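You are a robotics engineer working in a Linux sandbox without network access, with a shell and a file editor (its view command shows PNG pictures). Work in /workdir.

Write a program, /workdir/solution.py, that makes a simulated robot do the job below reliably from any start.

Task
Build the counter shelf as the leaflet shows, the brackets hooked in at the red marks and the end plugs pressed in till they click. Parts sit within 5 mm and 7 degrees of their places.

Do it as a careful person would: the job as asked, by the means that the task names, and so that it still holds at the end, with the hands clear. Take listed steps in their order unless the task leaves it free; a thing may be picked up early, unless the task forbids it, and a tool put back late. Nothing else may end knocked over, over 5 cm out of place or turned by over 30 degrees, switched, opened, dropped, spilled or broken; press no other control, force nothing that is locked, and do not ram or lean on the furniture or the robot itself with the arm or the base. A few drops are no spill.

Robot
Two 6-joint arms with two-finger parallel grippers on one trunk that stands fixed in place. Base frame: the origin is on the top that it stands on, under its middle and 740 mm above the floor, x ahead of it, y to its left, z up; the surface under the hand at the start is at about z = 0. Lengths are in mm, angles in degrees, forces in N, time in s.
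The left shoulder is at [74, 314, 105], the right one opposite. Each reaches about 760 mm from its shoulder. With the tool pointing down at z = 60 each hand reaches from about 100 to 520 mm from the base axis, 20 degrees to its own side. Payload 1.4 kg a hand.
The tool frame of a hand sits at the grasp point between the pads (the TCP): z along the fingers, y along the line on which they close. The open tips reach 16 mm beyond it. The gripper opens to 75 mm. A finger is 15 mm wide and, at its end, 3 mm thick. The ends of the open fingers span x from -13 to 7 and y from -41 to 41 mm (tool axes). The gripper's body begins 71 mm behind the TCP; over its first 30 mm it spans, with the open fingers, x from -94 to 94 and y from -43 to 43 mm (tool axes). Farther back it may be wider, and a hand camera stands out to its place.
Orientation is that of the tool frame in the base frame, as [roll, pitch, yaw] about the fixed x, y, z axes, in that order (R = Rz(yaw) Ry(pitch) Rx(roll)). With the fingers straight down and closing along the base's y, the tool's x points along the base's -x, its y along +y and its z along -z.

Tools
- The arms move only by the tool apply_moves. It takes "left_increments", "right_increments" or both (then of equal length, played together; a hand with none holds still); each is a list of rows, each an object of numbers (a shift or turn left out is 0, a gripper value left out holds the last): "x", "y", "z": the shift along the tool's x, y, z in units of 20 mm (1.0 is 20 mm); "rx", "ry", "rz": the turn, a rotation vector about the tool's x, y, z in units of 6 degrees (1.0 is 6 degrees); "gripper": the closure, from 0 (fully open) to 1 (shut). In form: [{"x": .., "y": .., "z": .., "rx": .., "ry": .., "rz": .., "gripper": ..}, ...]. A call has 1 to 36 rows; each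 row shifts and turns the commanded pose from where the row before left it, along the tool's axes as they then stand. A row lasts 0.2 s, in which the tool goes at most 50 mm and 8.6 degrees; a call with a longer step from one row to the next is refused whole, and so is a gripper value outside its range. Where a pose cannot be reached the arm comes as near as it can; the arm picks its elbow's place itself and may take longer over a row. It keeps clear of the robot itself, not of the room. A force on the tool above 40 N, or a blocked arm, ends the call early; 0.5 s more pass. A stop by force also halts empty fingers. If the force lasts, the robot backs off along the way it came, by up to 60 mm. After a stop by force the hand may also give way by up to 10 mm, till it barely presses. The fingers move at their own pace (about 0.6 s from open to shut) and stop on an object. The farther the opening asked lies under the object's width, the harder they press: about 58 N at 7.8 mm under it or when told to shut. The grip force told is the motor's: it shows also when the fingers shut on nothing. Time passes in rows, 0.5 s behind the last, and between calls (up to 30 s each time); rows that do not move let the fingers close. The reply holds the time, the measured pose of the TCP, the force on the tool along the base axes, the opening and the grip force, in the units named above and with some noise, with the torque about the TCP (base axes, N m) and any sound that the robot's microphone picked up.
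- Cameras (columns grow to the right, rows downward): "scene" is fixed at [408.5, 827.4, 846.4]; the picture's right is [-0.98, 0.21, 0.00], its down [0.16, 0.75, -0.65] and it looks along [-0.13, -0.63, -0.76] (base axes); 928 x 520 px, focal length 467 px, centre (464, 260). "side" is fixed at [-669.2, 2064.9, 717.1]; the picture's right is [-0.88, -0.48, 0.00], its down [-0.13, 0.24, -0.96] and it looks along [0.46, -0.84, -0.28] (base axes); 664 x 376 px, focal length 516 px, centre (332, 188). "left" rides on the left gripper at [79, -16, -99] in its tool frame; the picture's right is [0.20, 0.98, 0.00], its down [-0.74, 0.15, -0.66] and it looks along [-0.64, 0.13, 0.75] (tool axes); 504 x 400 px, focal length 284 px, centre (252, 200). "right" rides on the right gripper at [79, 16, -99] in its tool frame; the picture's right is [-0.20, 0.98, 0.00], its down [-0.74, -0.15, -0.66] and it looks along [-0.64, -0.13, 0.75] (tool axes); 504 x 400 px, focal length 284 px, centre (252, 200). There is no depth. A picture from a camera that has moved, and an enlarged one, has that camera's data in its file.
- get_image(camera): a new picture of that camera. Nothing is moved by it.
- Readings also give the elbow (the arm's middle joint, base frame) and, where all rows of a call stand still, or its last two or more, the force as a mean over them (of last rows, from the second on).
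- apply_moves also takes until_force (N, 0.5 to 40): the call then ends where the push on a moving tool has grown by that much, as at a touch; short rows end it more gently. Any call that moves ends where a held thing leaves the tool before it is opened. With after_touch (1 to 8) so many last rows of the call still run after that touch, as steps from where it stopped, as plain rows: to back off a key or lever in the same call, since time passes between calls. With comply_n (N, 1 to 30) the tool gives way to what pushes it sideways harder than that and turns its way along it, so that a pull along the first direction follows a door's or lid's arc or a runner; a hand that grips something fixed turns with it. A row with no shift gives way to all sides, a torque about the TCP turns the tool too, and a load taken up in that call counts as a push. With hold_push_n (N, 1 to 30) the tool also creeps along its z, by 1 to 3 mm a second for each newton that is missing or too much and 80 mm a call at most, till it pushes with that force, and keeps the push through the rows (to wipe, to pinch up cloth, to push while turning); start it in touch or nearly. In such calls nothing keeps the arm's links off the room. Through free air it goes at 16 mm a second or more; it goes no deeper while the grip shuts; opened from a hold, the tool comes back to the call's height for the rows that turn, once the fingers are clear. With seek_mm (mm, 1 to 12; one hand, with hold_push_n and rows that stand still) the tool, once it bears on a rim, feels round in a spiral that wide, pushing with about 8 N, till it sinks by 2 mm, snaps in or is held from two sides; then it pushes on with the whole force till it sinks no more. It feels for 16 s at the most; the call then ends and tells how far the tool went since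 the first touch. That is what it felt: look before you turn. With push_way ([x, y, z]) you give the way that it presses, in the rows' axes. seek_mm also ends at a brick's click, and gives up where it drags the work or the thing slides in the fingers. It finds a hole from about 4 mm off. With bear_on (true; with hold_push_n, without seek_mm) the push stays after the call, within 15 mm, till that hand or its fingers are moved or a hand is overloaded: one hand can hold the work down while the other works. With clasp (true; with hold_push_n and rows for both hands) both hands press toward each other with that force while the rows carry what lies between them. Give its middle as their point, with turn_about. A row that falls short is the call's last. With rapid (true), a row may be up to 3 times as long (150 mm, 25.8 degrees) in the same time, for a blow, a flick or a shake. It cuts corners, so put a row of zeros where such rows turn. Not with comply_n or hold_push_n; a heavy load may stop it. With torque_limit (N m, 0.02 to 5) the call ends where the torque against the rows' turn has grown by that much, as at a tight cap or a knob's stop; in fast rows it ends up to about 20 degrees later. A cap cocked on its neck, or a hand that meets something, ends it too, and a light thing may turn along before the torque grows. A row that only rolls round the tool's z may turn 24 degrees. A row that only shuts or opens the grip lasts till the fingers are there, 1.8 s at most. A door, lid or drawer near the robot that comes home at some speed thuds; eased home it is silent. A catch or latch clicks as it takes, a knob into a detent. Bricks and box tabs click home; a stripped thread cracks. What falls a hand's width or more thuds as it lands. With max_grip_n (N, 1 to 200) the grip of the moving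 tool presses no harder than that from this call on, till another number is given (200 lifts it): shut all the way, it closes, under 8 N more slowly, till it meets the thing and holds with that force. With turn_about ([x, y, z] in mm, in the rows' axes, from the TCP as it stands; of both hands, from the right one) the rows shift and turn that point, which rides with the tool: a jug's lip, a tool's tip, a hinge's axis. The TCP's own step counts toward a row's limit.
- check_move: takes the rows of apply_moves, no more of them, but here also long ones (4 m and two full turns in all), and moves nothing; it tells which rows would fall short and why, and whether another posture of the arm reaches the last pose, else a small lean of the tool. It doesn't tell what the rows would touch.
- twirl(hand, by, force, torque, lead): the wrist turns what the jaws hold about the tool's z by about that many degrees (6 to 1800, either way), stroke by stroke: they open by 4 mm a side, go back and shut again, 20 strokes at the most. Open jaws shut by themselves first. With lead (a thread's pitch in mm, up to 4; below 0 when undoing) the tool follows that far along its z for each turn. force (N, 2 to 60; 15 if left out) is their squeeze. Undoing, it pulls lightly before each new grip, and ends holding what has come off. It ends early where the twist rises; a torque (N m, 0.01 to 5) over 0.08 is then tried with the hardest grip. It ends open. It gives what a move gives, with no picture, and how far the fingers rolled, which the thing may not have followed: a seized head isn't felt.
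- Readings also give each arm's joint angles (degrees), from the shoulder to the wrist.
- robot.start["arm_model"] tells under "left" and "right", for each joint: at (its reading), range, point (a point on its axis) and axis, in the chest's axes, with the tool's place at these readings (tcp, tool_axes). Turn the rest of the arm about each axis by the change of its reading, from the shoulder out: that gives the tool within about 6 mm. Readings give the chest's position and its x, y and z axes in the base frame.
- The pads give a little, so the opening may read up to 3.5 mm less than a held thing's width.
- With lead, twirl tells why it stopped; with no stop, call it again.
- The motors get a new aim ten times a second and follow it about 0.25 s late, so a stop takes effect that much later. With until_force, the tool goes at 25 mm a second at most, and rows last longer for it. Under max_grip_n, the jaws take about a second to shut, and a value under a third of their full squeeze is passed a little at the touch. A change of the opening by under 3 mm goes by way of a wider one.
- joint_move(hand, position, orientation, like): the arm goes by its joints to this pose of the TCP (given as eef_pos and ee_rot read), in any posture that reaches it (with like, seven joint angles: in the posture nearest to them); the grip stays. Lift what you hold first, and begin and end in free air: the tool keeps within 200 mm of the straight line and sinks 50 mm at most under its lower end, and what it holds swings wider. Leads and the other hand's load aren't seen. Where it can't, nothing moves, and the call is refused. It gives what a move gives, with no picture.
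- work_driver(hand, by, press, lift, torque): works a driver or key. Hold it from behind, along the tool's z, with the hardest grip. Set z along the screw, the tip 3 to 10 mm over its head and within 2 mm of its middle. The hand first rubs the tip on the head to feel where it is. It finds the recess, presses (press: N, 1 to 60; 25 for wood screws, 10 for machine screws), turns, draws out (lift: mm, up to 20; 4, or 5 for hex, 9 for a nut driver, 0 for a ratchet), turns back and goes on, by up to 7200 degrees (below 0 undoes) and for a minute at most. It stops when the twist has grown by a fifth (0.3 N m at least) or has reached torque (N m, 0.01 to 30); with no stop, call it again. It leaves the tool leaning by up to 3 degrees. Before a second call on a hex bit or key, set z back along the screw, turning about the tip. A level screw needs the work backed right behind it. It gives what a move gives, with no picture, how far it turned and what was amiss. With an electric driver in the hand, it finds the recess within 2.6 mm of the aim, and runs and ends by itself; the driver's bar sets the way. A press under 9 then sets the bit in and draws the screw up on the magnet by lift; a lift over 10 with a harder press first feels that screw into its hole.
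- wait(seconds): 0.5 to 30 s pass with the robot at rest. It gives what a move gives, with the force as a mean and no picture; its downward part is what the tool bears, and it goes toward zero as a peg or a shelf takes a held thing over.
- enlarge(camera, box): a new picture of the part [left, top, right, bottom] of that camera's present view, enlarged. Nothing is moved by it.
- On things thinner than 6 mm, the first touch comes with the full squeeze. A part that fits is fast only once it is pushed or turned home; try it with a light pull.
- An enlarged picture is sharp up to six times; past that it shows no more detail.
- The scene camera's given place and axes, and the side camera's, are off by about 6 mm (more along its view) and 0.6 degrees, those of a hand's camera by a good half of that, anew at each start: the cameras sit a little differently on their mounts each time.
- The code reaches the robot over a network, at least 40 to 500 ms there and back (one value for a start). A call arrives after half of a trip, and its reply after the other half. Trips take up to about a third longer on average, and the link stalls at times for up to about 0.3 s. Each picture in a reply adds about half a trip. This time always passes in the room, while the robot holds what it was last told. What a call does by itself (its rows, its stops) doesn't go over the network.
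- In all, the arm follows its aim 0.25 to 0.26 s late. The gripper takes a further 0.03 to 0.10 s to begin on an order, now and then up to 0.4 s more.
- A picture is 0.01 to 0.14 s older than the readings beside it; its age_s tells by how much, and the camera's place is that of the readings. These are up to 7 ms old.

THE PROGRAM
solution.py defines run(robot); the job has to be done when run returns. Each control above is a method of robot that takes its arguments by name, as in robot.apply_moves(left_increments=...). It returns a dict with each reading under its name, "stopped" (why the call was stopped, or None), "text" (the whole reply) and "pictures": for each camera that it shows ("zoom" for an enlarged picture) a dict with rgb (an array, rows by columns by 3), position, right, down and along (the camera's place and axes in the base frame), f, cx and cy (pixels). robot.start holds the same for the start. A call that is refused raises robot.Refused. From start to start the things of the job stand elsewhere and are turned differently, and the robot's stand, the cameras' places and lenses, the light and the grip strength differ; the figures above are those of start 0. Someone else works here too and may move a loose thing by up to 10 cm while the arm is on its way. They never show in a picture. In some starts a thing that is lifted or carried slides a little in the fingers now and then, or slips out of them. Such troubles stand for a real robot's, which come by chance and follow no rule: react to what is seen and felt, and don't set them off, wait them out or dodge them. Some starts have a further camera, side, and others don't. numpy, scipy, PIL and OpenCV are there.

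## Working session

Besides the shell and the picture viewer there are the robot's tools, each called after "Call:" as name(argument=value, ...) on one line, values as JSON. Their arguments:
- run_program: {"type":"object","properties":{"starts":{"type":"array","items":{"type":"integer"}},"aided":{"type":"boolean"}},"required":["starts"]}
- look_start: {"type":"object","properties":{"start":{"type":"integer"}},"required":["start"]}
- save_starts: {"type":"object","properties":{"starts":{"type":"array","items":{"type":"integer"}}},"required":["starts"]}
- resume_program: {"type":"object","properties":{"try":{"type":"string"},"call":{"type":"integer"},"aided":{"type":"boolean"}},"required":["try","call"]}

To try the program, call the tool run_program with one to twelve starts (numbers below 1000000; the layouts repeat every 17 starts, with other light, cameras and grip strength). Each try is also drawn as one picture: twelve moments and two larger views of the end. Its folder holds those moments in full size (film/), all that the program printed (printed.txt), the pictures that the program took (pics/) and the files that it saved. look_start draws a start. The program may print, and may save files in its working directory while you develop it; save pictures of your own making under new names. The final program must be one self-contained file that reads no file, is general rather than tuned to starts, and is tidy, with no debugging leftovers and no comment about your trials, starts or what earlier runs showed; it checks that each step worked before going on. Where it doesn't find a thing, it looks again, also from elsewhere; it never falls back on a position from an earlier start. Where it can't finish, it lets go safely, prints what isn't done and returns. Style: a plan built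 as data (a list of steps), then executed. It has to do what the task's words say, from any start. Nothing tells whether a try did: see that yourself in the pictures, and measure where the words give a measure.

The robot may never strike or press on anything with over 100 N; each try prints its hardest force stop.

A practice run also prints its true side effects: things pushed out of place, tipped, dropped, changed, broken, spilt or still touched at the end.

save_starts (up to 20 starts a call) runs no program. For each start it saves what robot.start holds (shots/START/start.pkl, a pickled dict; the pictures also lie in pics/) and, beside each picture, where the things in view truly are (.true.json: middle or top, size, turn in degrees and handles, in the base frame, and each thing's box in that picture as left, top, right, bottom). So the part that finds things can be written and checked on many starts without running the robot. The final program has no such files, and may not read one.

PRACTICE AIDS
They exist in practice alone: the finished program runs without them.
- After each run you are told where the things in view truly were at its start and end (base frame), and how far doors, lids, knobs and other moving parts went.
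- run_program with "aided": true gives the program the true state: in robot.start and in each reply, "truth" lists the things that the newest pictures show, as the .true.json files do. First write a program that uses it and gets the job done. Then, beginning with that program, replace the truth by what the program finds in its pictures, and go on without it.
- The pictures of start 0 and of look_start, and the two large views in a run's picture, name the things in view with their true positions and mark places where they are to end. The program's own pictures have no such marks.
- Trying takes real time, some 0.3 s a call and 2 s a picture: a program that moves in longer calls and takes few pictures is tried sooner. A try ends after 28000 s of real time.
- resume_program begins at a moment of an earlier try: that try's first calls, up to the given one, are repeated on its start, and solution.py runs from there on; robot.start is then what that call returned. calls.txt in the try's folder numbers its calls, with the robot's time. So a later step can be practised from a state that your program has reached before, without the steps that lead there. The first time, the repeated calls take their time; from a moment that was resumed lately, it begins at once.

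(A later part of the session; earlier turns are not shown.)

```bash
cd /workdir && awk '/===== right plug 0/{p=1} p' runs/036_start174/log.txt | grep -v " mv \|  pic\| try \|re-found" | cut -c1-170 | head -70
```

```text
 1284 c958 ===== right plug 0
 1284 c958 [138.3 -257.2 10.9] 5.31 3.73 ['left', 'right']
 1284 c958 drag right [-0.6 -0.1 -0.8] [138.3 -257.2 10.9] [0.0 -0.0 0.0] [16.6 61.8 0.0]
 1300 c966 low [3.1 -1.9 -1.1 -0.2 -0.7 -0.3] [0.1 -0.2 0.3]
 1306 c968 rub [-0.5 -1.5 1.1 -0.4 0.7 0.5] [-1.2 0.7 -0.2]
 1310 c970 FAILED <prog.Body object at 0x7fd5ae1799a0>
 1310 c970    why Lost ['plug'] ['fit_part', 'fetch']
 1315 c976 ===== right plug 1
 1324 c984 SURVEY rounds 2 missing [] cpu 5.25
 1332 c986 [130.9 -216.9 12.0] 2.82 1.03 ['right', 'right']
 1332 c986 leg right [0.0 5.1 17.6] [0.0 -0.3 -0.9] [0.0 -0.9 0.3] 25.80 0.66 14.00 10.00
 1343 c992 pre [-9.3 15.4 6.4 0.2 0.2 0.3]
 1347 c995 pre [-1.0 1.4 -0.0 -0.2 0.4 0.0]
 1352 c997 at [-0.0 0.7 -1.6 0.2 -0.0 -0.1]
 1353 c998 gap 26.40 25.80
 1357 c1000 lift [-1.5 -2.5 3.0 -0.6 0.4 -0.0]
 1357 c1001 slid [-0.0 0.3 0.4 -0.9 -0.1 0.2]
 1357 c1001 leg right [-0.9 0.0 18.4] [0.8 0.0 -0.6] [-0.6 0.0 -0.8] 19.80 0.48 18.00 0.00
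 1361 c1004 slid [-0.0 -0.3 0.5 -1.0 -0.1 0.1]
 1370 c1008 down [-0.8 2.5 -1.9 0.8 0.1 0.2]
 1375 c1011 back 34.00 [-2.5 -2.8 1.8 -0.8 0.2 0.3]
 1384 c1018 pre [-5.1 -2.7 12.6 -0.5 -0.1 3.1]
 1389 c1021 pre [1.3 0.6 -1.1 -0.1 -0.5 -1.5]
 1394 c1023 at [0.6 -0.5 0.4 0.3 0.4 -0.4]
 1395 c1024 gap 18.80 19.80
 1399 c1026 lift [0.3 -2.2 1.3 -1.1 0.0 0.0]
 1399 c1027 slid [1.3 0.1 -0.3 0.1 0.8 -0.0]
 1404 c1031 slid [-0.3 0.0 0.3 -0.0 0.1 -0.1]
 1404 c1034 first [0.3 17.1 15.3] doubt [0.7 0.2 0.3]
 1410 c1036 watcher True
 1410 c1043 in hand [10.0 6.9 6.9 1.5 2.5 7.8 1.6]
 1416 c1050 miss [1.1 2.0 3.2] doubt [0.7 0.2 0.3]
 1421 c1057 miss [0.8 1.0 8.9] doubt [0.8 0.2 0.3]
 1421 c1057 FAILED out of the right arm's reach
 1421 c1057    why Barred [''] ['fit_part', 'run', 'prepare', 'line_up', 'hover', 'glide', 'line', 'within_range']
 1427 c1063 ===== right plug 2
 1427 c1063 [370.2 -2.7 326.1] 20.00 0.00 ['right']
 1427 c1063 [370.2 -2.7 326.1] 2.12 0.00 ['right', 'right']
 1427 c1063 leg right [2.9 -0.3 17.2] [0.8 0.0 -0.6] [-0.6 0.0 -0.8] 19.30 1.00 18.00 0.00
 1427 c1063 leg right [0.0 1.9 18.4] [0.0 -0.8 -0.6] [0.0 0.6 -0.8] 25.80 0.47 18.00 0.00
 1434 c1066 slid [-1.4 0.1 0.3 0.1 -0.5 0.2]
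 1444 c1070 down [1.2 -1.3 -3.2 -0.2 -0.8 -0.2]
 1448 c1073 back 34.00 [-2.0 -0.3 -0.3 -0.4 0.1 0.2]
 1457 c1080 pre [-8.0 -17.0 19.9 -0.5 0.2 -0.4]
 1462 c1085 pre [0.8 -1.8 0.1 -0.9 -0.6 -0.4]
 1467 c1089 at [-1.8 -0.6 -1.0 -0.0 0.4 0.4]
 1468 c1090 gap 24.80 25.80
 1469 c1094 REACH apply_moves ["right hand out of reach, approached as far as the arm can: row 1 (row 1: the arm would meet the robot's body; short by 6.0 mm and 0.0 degr
 1469 c1094 lift [0.0 -0.5 39.6 -0.3 0.0 -0.2]
 1469 c1095 slid [0.1 -0.0 -0.4 0.6 -0.1 0.1]
 1469 c1101 FAILED right hand would fall short: row 1, 2, 3, 6, 7, 8, 9 (row 1: the arm would meet the robot's body; short by 13.0 mm and 0.0 degrees; another posture of 
 1469 c1101    why Barred [''] ['fit_part', 'run', 'approach', 'go', 'play', 'play']
 1472 c1105 ===== right plug 3
 1472 c1105 [135.5 -74.5 12.8] 1.84 0.00 ['right']
 1472 c1105 leg right [0.2 0.0 19.1] [0.0 -0.8 -0.6] [-0.0 0.6 -0.8] 25.30 1.00 18.00 0.00
 1480 c1112 STOPPED apply_moves stopped in row 7 (right hand): the force on the tool passed its limit at 46 N (the readings are from after the stop); the commanded pose i
 1480 c1112 FAILED stopped in row 7 (right hand): the force on the tool passed its limit at 46 N (the readings are from after the stop); the commanded pose is now the mea
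 1480 c1112    why Failed [''] ['fit_part', 'run', 'approach', 'go', 'play', 'play']
 1493 c1119 slid [0.0 0.2 0.0 -0.3 0.0 0.2]
 1502 c1123 down [0.2 0.9 -1.7 0.1 0.1 0.0]
 1506 c1126 back 34.00 [-3.9 1.5 -2.4 0.4 1.2 -0.3]
 1510 c1132 ===== right plug 4
 1520 c1140 SURVEY rounds 2 missing [] cpu 7.75
 1531 c1142 [363.8 -346.6 11.9] 3.03 0.83 ['right', 'right']
 1531 c1142 leg right [0.0 3.0 18.0] [0.0 -0.0 -1.0] [0.0 1.0 -0.0] 25.80 0.71 18.00 0.00
 1538 c1145 pre [-0.5 -8.0 8.3 -2.3 0.2 -0.4]
 1541 c1148 pre [-2.2 -1.0 1.3 -0.1 0.8 0.0]
 1546 c1150 at [2.0 0.1 0.6 -0.1 -0.4 -0.0]
 1548 c1151 gap 24.80 25.80
 1552 c1153 lift [-2.4 -0.5 -1.8 0.2 1.1 0.1]
```

```bash
cd /workdir && cat src/i_skills.py; sed -n 290,360p src/h_grasps.py
```

```text
# ---------------------------------------------------------------------------
# Handling the parts
# ---------------------------------------------------------------------------

def note(*words):
    pass


def park(arm):
    if arm.sweep(arm.q, arm.rest) > 40:
        arm.go(arm.rest)


def approach(arm, T):
    """Moves coarsely to near a pose; the other arm makes way if it must."""
    goal = arm.posture(arm.stand_off(T))
    if not arm.other.shut and arm.room(goal, solids(arm.other.bodies), load=arm.load(), enough=70)[0] < 65:
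        park(arm.other)
        goal = arm.posture(arm.stand_off(T))
    try:
        arm.go(goal)
    except Failed:
        if arm.other.shut or arm.other.sweep(arm.other.q, arm.other.rest) < 40:
            raise
        park(arm.other)
        arm.go(goal)


def reach_for(leg, part):
    """Brings the open fingers round a part, by sight."""
    arm, world = leg.arm, leg.arm.world
    arm.set_gap(leg.grasp.width + leg.spare)
    approach(arm, part.pose @ leg.entry @ shift(z=-BACK))
    world.unsettle(part, 2)
    for attempt in range(3):
        if part not in world.look(arm, [part]) and world.in_sight(arm, part):
            world.errors.append(part)
            raise Lost(part)
        miss = difference(part.pose @ leg.entry @ shift(z=8 - BACK), arm.hand.pose)
        note("pre", miss)
        if attempt and norm(miss[:3]) < min(5, 0.28 * leg.spare):
            break
        arm.hover(part.pose @ leg.entry @ shift(z=8 - BACK), pace=4)
    for attempt in range(3):
        miss = arm.hover(part.pose @ leg.entry)
        note("at", miss)
        if norm(miss[:3]) < 2.2 + 0.5 * attempt:
            break


def rub(arm, T, way, push):
    """Sets the fingertips at a pose and draws them along a way, bearing on with a push."""
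    note("low", arm.glide(T, push=push, pace=2, strength=2, fade=4), arm.force)
    note("rub", arm.rub(shift(*way) @ T, push + max(0.4 * norm(push), 0.6) * unit(way), strength=1.5, fade=4), arm.force)


def drag(part, arm, tool, push, way, end):
    note("drag", arm.name, (part.pose @ tool)[:3, 2], part.middle, push, way)
    arm.pinch_air()
    approach(arm, part.pose @ tool @ shift(z=-BACK))
    arm.world.unsettle(part, 2)
    arm.world.look(arm, [part])
    arm.hover(part.pose @ tool @ shift(z=-12))
    rub(arm, shift(*0.6 * push) @ part.pose @ tool, way, push)
    part.pose = end
    part.anchor = part.anchor if part.anchor is None else shift(*way / 2) @ part.anchor
    arm.glide(arm.hand.pose @ shift(z=-BACK), pace=4, strength=2, fade=4)


def shut_on(leg, part):
    arm, grasp = leg.arm, leg.grasp
    if grasp.gape:
        rub(arm, shift(z=-3) @ part.pose @ leg.entry, 22 * (part.pose @ grasp.pose)[:3, 2], np.array([0, 0, -1.5]))
    elif grasp.rough:
        arm.set_gap(grasp.width + 9)
        note("low", arm.glide(part.pose @ leg.entry @ shift(z=6), push=(0, 0, -1.5), strength=2, fade=6), arm.force)
    arm.set_gap(0)
    note("gap", arm.gap, grasp.width)
    if not -4 - 4 * grasp.rough < arm.gap - grasp.width < 2.5 + 8 * grasp.rough:
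        arm.set_gap(grasp.width + leg.spare)
        let_go(arm)
        arm.world.errors.append(part)
        raise Lost(part)


def grip(leg, part):
    """Takes hold of a part. It then lies flat between the pads, about where it was."""
    arm, grasp, belief = leg.arm, leg.grasp, leg.arm.world.belief
    shut_on(leg, part)
    off = np.eye(4) if grasp.gape else inv(part.pose @ leg.entry) @ arm.hand.pose
    belief.attach(part, arm.hand)
    part.local = inv(grasp.pose @ shift(off[0, 3], 0, off[2, 3]) @ turn(y=rotvec(off)[1]))
    spread = np.array((1.5, 0.2, 1.5, 0.3, 1.5, 0.3)) * (1 + norm(rotvec(inv(leg.entry) @ grasp.pose)) / 15)
    belief.loosen(part, (3, 0.3, 4, 2, 4, 1) if grasp.gape else (3, 2, 3, 9, 5, 8) if grasp.rough else spread, arm.hand.pose, keep=0)
    arm.held, arm.rough = part, bool(grasp.rough)


def let_go(arm):
    arm.held = None
    if arm.shut:
        arm.set_gap(arm.gap + SPARE)
    for back in (BACK, BACK - 7, BACK - 14):
        with contextlib.suppress(Barred):
            note("back", back, arm.glide(arm.hand.pose @ shift(z=-back), pace=4, strength=2, fade=4))
            break


def refit_plug(arm):
    """With both hands' cameras, tries all the ways in which a plug may lie between the pads: it is much alike on all sides."""
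    part, belief, count = arm.held, arm.world.belief, 15000
    views = [arm.world.view(eye, part.middle, 90) for eye in (arm.other, arm)]
    scene = [b for b in arm.world.scenery(arm) if b is not part]
    shots, screened = [Shot(view, arm.bodies[:1] + arm.fingers) for view in views], [(view, screens(scene)) for view in views]
    for shot in shots:
        shot.screen([])
    across = [axis for axis, width, *_ in [(2, 24), *PARTS["plug"].grips] if abs(arm.gap + 0.8 - width) < 2.5]
    faces = np.array([pose(rotation=R) for R in Rotation.create_group("O").as_matrix() if abs(R[1]).argmax() in across or not across])
    twists = np.zeros((count, 6))
    twists[:, [0, 2]], twists[:, 4] = RANDOM.normal(apply(part.local, part.centre)[[0, 2]], 4.5, (count, 2)), RANDOM.uniform(-45, 45, count)
    T = arm.hand.pose @ spun(RANDOM.choice(faces, count) @ shift(*-part.centre), twists, part.centre)
    start = belief.snapshot()
    fits = [(tally(part, screened)[0] + 2.5, start)]
    for guess in T[distinct(part.shape, T, rating(shots, part.shape, T, 70, 1.5), 4, 6, 6)]:
        part.pose = guess
        belief.loosen(part, (1, 0.2, 1, 0.3, 3, 0.3), arm.hand.pose, keep=0)
        for view in views:
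            belief.fit(view, [part], scene + [part], tries=1000, count=1)
        fits.append((tally(part, screened)[0], belief.snapshot()))
        belief.restore(start)
    belief.restore(max(fits, key=lambda fit: fit[0])[1])
    note("in hand", np.array([fit[0] for fit in fits]))


def check_hold(arm):
    """Sees how the part lies in the fingers now."""
    part, world = arm.held, arm.world
    world.unsettle(part, 3)
    before = part.local
    view = world.view(arm)
    world.digest(arm, view, [part])
    note("slid", difference(inv(before), inv(part.local)))
    if part.name in FLIPS and part.strayed:
        T, lead = turned_over(part, FLIPS[part.name], [(view, screens([b for b in world.scenery(arm) if b is not part]))])
        if lead > 2:
            part.pose = part.pose @ T
            world.belief.loosen(part, (1, 0.5), keep=0)


def pick(leg, part):
    arm = leg.arm
    reach_for(leg, part)
    grip(leg, part)
    note("lift", arm.glide(shift(z=LIFT) @ arm.hand.pose, pace=4, strength=2.2, fade=4))
    check_hold(arm)


def put_down(arm, T):
    part, belief = arm.held, arm.world.belief
    approach(arm, shift(z=15) @ T @ inv(part.local))
    check_hold(arm)
    arm.hover(shift(z=10) @ T @ inv(part.local))
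    note("down", arm.glide(shift(z=-2) @ T @ inv(part.local), push=(0, 0, -1), pace=2))
    belief.attach(part, None)
    part.pose = shift(*part.pose[:2, 3] - T[:2, 3]) @ T
    belief.loosen(part, (3, 3, 0.5, 0.5, 0.5, 3), upright_axes(part), keep=0)
    part.anchor = part.pose
    let_go(arm)
    arm.world.look(arm, [part])


def set_aside(arm):
    """Lays the part in a hand on a free spot of the table, as flat as the hand allows."""
    part, world, count = arm.held, arm.world, 4000
    lying = np.array(rests(part.name))[RANDOM.integers(part.name != "plug" and part.name != "board", len(rests(part.name)), count)]
    askew = RANDOM.standard_normal((count, 2)) * RANDOM.choice((0, 10, 40), (count, 1))
    x, y, yaw = RANDOM.uniform((130, -560, 0), (480, 660, 360), (count, 3)).T
    places = spun(spun(lying, np.column_stack([x, y, 0 * x, askew, 0 * x]), part.centre), np.outer(yaw, np.eye(6)[5]), part.centre)
    heights = RANDOM.choice((0, 0, 8, 20), count)
    places[:, 2, 3] = heights - (places[:, 2, :3] @ part.shape.corners.T).min(1)
    room = clearance(shell(part.shape), places, solids([world.room] + [b for b in world.things if b is not part]), 40.0)
    holds = Grasp(places @ inv(part.local), np.full(count, arm.gap))
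    easy = ease(arm, holds, lift_stations(np.eye(4)), world.blockers(arm, arm.other.bodies)) * (room > 15)
    easy *= world.beyond(moved(places, part.shape.corners[:, [0, 1, 2, 2]])).max(1) < 0
    if not easy.any():
        raise Failed(f"no room to put the {part.name} down")
    put_down(arm, places[np.where(easy > 0, 0.3 * easy + room / 80 - norm(askew) / 20 - heights / 10 - stretch(arm, holds.pose), -99).argmax()])


def hand_over(leg, part):
    taker, giver = leg.arm, leg.arm.other
    approach(giver, leg.at @ inv(part.local))
    check_hold(giver)
    note("offer", giver.hover(leg.at @ inv(part.local), pace=5, fade=6))
    reach_for(leg, part)
    giver.held = None    # the taker's fingers may well pull it free
    try:
        grip(leg, part)
    except (Failed, Lost):
        giver.held = part
        raise
    taker.world.play({arm: arm.aim(arm.q)[None] for arm in (taker, giver)}, rapid=True)
    let_go(giver)
    check_hold(taker)
    park(giver)


def take(leg, part):
    """Does one leg of a journey. Gives whether the part then lies in the hand as planned."""
    note("leg", leg.arm.name, leg.grasp.pose[:3, 3], leg.grasp.pose[:3, 2], leg.grasp.pose[:3, 0], leg.grasp.width, leg.grasp.firmness, leg.spare, norm(rotvec(inv(leg.entry) @ leg.grasp.pose)))
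    if leg.rests:
        put_down(leg.arm.world.holder(part), leg.at)
    if leg.at is not None and not leg.rests:
        hand_over(leg, part)
    elif not leg.arm.held:
        pick(leg, part)
    off = difference(inv(part.local), leg.grasp.pose)
    return norm(off[:3]) < 5 and norm(off[3:]) < 4


def site(step, supports):
    """Where a step's part belongs, from the parts that bear it."""
    T = supports[0].pose
    if len(supports) == 2:
        U = supports[1].pose
        up = T[:3, 2] + U[:3, 2]
        along = unit(U[:3, 3] - T[:3, 3])
        T = frame((T[:3, 3] + U[:3, 3]) / 2, up - (up @ along) * along, np.cross(up, along))
    return T @ shift(*step.offset)


def bearer(supports):
    """The part that a fitted one goes along with."""
    return supports[0].chain()[0 if len(supports) == 1 else -1]


def is_seated(part, place):
    spec = PARTS[part.name]
    points = np.vstack([spec.keys, part.centre])
    return any(abs(apply(inv(place @ turn(z=angle)) @ part.pose, points) - points).max() < 4.8 for angle in spec.turns)


class Fitting:
    """Puts the part in a hand into its place, watched by all cameras that see it."""

    def __init__(self, arm, step, supports, place):
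        self.arm, self.world, self.part, self.step, self.supports = arm, arm.world, arm.held, step, supports
        self.spec, self.turn = PARTS[step.kind], turn(z=180 * ((inv(site(step, supports)) @ place)[0, 0] < 0))
        self.eyes = [arm, arm.world]

    def goal(self, stage):
        """The part's pose at a stage of the way, or in its place (None)."""
        return site(self.step, self.supports) @ self.turn @ shift(*() if stage is None else self.spec.way[stage][0])

    def tool(self, stage):
        return self.goal(stage) @ inv(self.part.local)

    def miss(self, stage):
        """How far the key points are from a stage of the way, along the part's axes."""
        return abs(apply(inv(self.goal(stage)) @ self.part.pose, self.spec.keys) - self.spec.keys).max(0)

    def spots(self):
        return apply(self.goal(None), self.step.spots)

    def look(self):
        bodies = [self.part, *self.supports]
        return [b for eye in self.eyes for b in self.world.look(eye, bodies, self.spots())]

    def doubt(self):
        """How unsure the key points are, each against the nearest part that is to bear it."""
        keys = self.spec.keys
        nearest = np.argmin([norm(apply(self.part.pose, keys) - b.middle) for b in self.supports], 0)
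        return np.max([self.world.belief.spreads(self.part, self.supports[k], keys[nearest == k]) for k in set(nearest)], 0)

    def call_watcher(self):
        """Brings the other hand's camera to where it sees most."""
        arm, watcher, world = self.arm, self.arm.other, self.world
        ghosts = [b for k in range(len(self.spec.way)) for b in arm.ghost(arm.posture(self.tool(k)))] if arm.held else []
        ghosts += arm.ghost(arm.posture(self.tool(None) @ shift(z=-BACK)), 75) if arm.held else []
        if world.send_to(watcher, world.vantages(watcher, self.spots(), [self.part, *self.supports], ghosts)):
            self.eyes = [watcher, arm, world]
        note("watcher", watcher in self.eyes)

    def line_up(self, offset):
        for attempt in range(7):
            self.arm.hover(self.goal(0) @ shift(*offset) @ inv(self.part.local), fade=10 if attempt < 3 else 16)
            if attempt < 2 or attempt % 2:
                self.look()
            miss = abs(apply(inv(self.goal(0) @ shift(*offset)) @ self.part.pose, self.spec.keys) - self.spec.keys).max(0)
            note("miss", miss, "doubt", self.doubt())
            if (miss < np.array(self.spec.slack) * (1 + 0.1 * attempt)).all():
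                return

    def back_out(self, stage):
        for back in range(stage - 1, -1, -1):
            self.arm.glide(self.tool(back), pace=2, strength=2.3, fade=5)

    def caught(self):
        return self.miss(None).max() < self.spec.caught

    def advance(self, stage, effort):
        """Moves on to a stage, and gives whether the part got there."""
        _, push, near = self.spec.way[stage]
        with contextlib.suppress(Failed):
            self.arm.glide(self.tool(stage), push=self.goal(None)[:3, :3] @ np.multiply(push, (1, 1, effort)), pace=2, strength=2.3, fade=7)
        self.world.unsettle(self.part, 1)
        self.look()
        note("stage", stage, effort, self.miss(stage), self.arm.force)
        return self.miss(stage).max() < near or self.world.clicked or self.caught()

    def feel_about(self):
        """Bears lightly on the rim of the opening and rubs to and fro, for the part to find its way in."""
        start, side = self.tool(0), self.goal(0)[:3, 0]
        ahead = unit(self.tool(1)[:3, 3] - start[:3, 3])
        T = shift(*ahead * (ahead @ (self.arm.hand.pose - start)[:3, 3])) @ start
        zigzag = np.array([(-3, 0), (3, 0), (3, 2), (-3, 2), (-3, -2), (3, -2)]) @ [side, np.cross(ahead, side)]
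        with contextlib.suppress(Failed):
            note("feel", self.arm.rub(T, 1.5 * ahead, via=shifts(zigzag) @ T, pace=0.7, strength=2, fade=2), self.arm.force)

    def push_in(self):
        """Follows the way. Where it is held up, it comes back out and gives False."""
        last = len(self.spec.way) - 1
        for stage in range(last if self.caught() else 1, last + 1):
            there = self.advance(stage, 1)
            if not there and stage == 1:
                self.feel_about()
            if not (there or (stage in (1, last) and self.advance(stage, 2))):
                self.back_out(stage)
                return False
        return True

    def release(self):
        """Lets go, and gives whether the part then sits in its place."""
        world, part = self.world, self.part
        world.belief.attach(part, bearer(self.supports))
        held = part.local
        let_go(self.arm)
        for again in (False, True):
            if again:
                self.call_watcher()
            part.local = held
            away = difference(part.pose, self.goal(None), part.centre)[:3]
            part.pose = blend(part.pose, self.goal(None), 0.5)
            world.belief.loosen(part, (1 + again, (1 + again) * 60 / (40 + part.shape.radius)), keep=0)
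            world.belief.loosen(part, (0, 0, 0.4 * norm(away), 0, 0, 0))
            seen = self.look()
            note("final", self.miss(None), difference(part.pose, self.goal(None)), part in seen)
            if part in seen and is_seated(part, self.goal(None)):
                return True
        world.belief.attach(part, None)
        if part not in seen:
            raise Lost(part)
        return False

    def press(self):
        """Presses on the part's top with shut fingers, ever harder till it has clicked."""
        arm, world, up = self.arm, self.world, self.goal(None)[:3, 2]
        arm.pinch_air()
        tip = min(grid((-6, 6), 0, 15), key=lambda point: arm.hand.pose[:3, :3] @ point @ up)
        T = shift(*apply(self.part.pose, (0, 0, 14)) - apply(arm.hand.pose, tip)) @ arm.hand.pose
        arm.hover(shift(*9 * up) @ T)
        arm.glide(shift(*-2 * up) @ T, push=-2 * up, pace=2, strength=2, fade=4)
        q, sideways = arm.q, np.zeros(3)
        for force in (6, 10, 14, 18, 22, 26):
            if force < 15 or not world.clicked:
                world.play({arm: np.linspace(joints(arm.command), arm.aim(q, -force * up - sideways) + arm.bias, 5)[1:]}, rapid=True)
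                sideways += 0.5 * ((arm.force @ up) * up - arm.force)
                note("press", force, arm.force, world.clicked)
        world.play({arm: np.linspace(joints(arm.command), arm.aim(q), 8)[1:]}, rapid=True)
        arm.glide(shift(*9 * up) @ T @ shift(z=-20), pace=4, strength=2, fade=4)
        return world.clicked

    def prepare(self, attempt):
        """Lines the part up before its place, with more care at each attempt."""
        for body in [self.part, self.supports[0].chain()[-1]] if attempt else self.supports:
            self.world.unsettle(body, 0.7 + min(attempt, 2))
        self.look()
        note("first", self.miss(0), "doubt", self.doubt())
        if attempt or self.part.name == "plug" or (self.doubt() > 0.4 * np.array(self.spec.slack)).any():
            self.call_watcher()
            self.look()
        if self.part.name == "plug" and self.arm.other in self.eyes:
            refit_plug(self.arm)
        if norm(rotvec(inv(self.goal(0)) @ self.part.pose)) > 30:
            raise Failed(f"the {self.step.name} lies askew in the fingers")
        self.line_up(RANDOM.standard_normal(3) * np.minimum(self.spec.slack, 1.5) * 0.25 * max(0, attempt - 1))

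    def run(self):
        arm, part = self.arm, self.part
        self.world.clicked = False
        approach(arm, self.tool(0))
        check_hold(arm)
        for attempt in range(4):
            if not self.caught():
                self.prepare(attempt)
            if self.push_in():
                again = Leg(arm, Grasp(inv(part.local), arm.gap + 0.5), inv(part.local))
                if self.release():
                    return
                reach_for(again, part)
                grip(again, part)
                if not self.caught():
                    self.back_out(len(self.spec.way))
        raise Failed(f"the {self.step.name} doesn't go in")
        for way, enough in ((self.direct, 1.4), (self.by_table, 1.8), (self.across, 2.9), (self.there_and_back, ASIDE), (self.aside, np.inf)):
            cost, legs = min([(cost, legs)] + [found for arm in self.world.arms for found in way(arm)], key=lambda f: f[0])
            if cost < enough:
                (arm, k), *later = legs
                taking, plan = self.starts[arm][k], [Leg(arm, some(self.holds, k), *(values[k] for values in self.entries[arm]))]
                for arm, k, *rest in later:
                    plan.append(Leg(arm, some(self.holds, k), self.holds.pose[k], SPARE, *rest))
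                return Trip(cost, taking, self.part, plan, self.place @ turn(z=self.turns[arm][k]) if cost < ASIDE else None)
        return Trip(cost, np.min(list(self.starts.values())), self.part)


class Drags:
    """Ways to bring a part that lies in a bad place into the open with shut fingertips, set on its top or behind it."""

    def __init__(self, world, part):
        self.world, self.part = world, part
        self.blockers = {arm: world.blockers(arm, [part, *arm.other.bodies]) for arm in world.arms}
        things = [b for b in world.things if b is not part]
        others = solids([world.room, world.guard, *(arm.links[0] for arm in world.arms), *things])
        ways = np.arange(0, 261, 4)[:, None, None] * np.array([turn(z=angle)[:3, 0] for angle in range(0, 360, 5)])
        room = clearance(shell(part.shape), shifts(ways + (0, 0, 2.5)) @ part.pose, others, 30.0).reshape(ways.shape[:2])
        free = (np.minimum.accumulate(room) > min(room[0, 0], 1) - 1.5) & (norm(ways) > 15)
        outside = world.beyond(apply(part.pose, part.shape.corners) + ways[:, :, None]).max(2)
        free &= outside <= max(0, outside[0, 0])
        index = cheapest(-room[free] / 120, 50)
        self.ways = ways[free][index]
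        self.ends = shifts(self.ways) @ part.pose
        if len(index) and apply(part.pose, part.shape.corners)[:, 2].max() > np.ptp(part.shape.corners, axis=0).min() + 12:
            low = [b for b in things if apply(b.pose, b.shape.corners)[:, 2].min() < part.middle[2]]
            self.ends = settled(part.shape, self.ends, [b for b in low if b.name != "upright"] + [world.plates])
        self.costs = np.minimum([self.pick_cost(T) for T in self.ends], 4) + norm(self.ways) / 800 - room[free][index] / 300

    def pick_cost(self, T):
        """What it would cost to take the part at a pose."""
        holds, costs = holds_on(Body(self.part.name, self.part.shape, T)), []
        weakness = 0.7 * (1 - holds.firmness) + norm(rotvec(np.linalg.solve(holds.entry, holds.pose))) / 25
        for arm in self.world.arms:
            within = (arm.leeway(arm.posture(T @ holds.entry)) > 3) & ((T @ holds.entry)[:, 2, 2] < 0.2)
            index = np.concatenate([cheapest(cost_of(within & (holds.rough == rough)) + 0.2 * weakness, 40) for rough in (False, True)])
            if len(index):
                tools = Grasp(T @ holds.entry[index], (holds.width + holds.gape)[index])
                easy = ease(arm, tools, lift_stations(np.eye(4)), self.blockers[arm])
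                costs += list(cost_of(easy) + stretch(arm, tools.pose) + weakness[index])
        return min(costs, default=np.inf)

    def touches(self, way, on_top, count=600):
        """Poses of the tool that would move the part along a way, the push at each, and what they cost."""
        shape, T, ahead = self.part.shape, self.part.pose, unit(way)
        points, normals = apply(T, shape.skin), shape.skin_normal @ T[:3, :3].T
        levers, facing = points - apply(T, shape.skin.mean(0)), normals @ ahead
        costs = abs(np.cross(levers, ahead)[:, 2]) / 20 + on_top * abs(levers @ ahead - 0.3 * (levers @ ahead).max()) / 25
        costs += cost_of((normals[:, 2] > 0.6) & (abs(facing) < 0.75) if on_top else facing < -0.65)
        k = RANDOM.choice(np.argsort(costs)[:12], count)
        spots = points[k] - (not on_top) * (11 * ahead + (0, 0, 3))
        leans = RANDOM.standard_normal((count, 3)) * RANDOM.choice((0.5, 0.5, 1.3), (count, 1)) * (1, 1, 0)
        tools = frame(spots, leans - (0, 0, 1), RANDOM.standard_normal((count, 3))) @ shift(z=-16)
        room = [clearance(self.world.arms[0].hand_balls(0), tools @ shift(z=-back), solids([self.part])) for back in (5, 15, BACK)]
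        return tools, -4 * on_top * normals[k], costs[k] + cost_of(np.min(room, 0) > 0) + tools[:, 2, 2]

    def best(self, below):
        """The arm, its tool in the part's frame, its push, the way and the part's pose after it, for the drag that leaves the
        cheapest pick; or None. Pushing from behind is the surer way."""
        index = cheapest(np.where(self.costs < below, 3 * self.costs, np.inf), 50)
        for on_top, k in itertools.product((False, True) if self.world.setbacks % 3 < 2 else (True, False), index):
            way, (tools, pushes, costs) = self.ways[k], self.touches(self.ways[k], on_top)
            stations = [(shift(*share * way), 0, back) for share, back in ((0, BACK), (0, 0), (0.33, 0), (0.67, 0), (1, 0), (1, BACK))]
            costs = costs + [cost_of(ease(arm, Grasp(tools, 0 * pushes[:, 0]), stations, self.blockers[arm])) + stretch(arm, tools)
                             for arm in self.world.arms]
            if costs.min() < np.inf:
                side, j = np.unravel_index(costs.argmin(), costs.shape)
                return self.world.arms[side], inv(self.part.pose) @ tools[j], pushes[j], way, self.ends[k]
```

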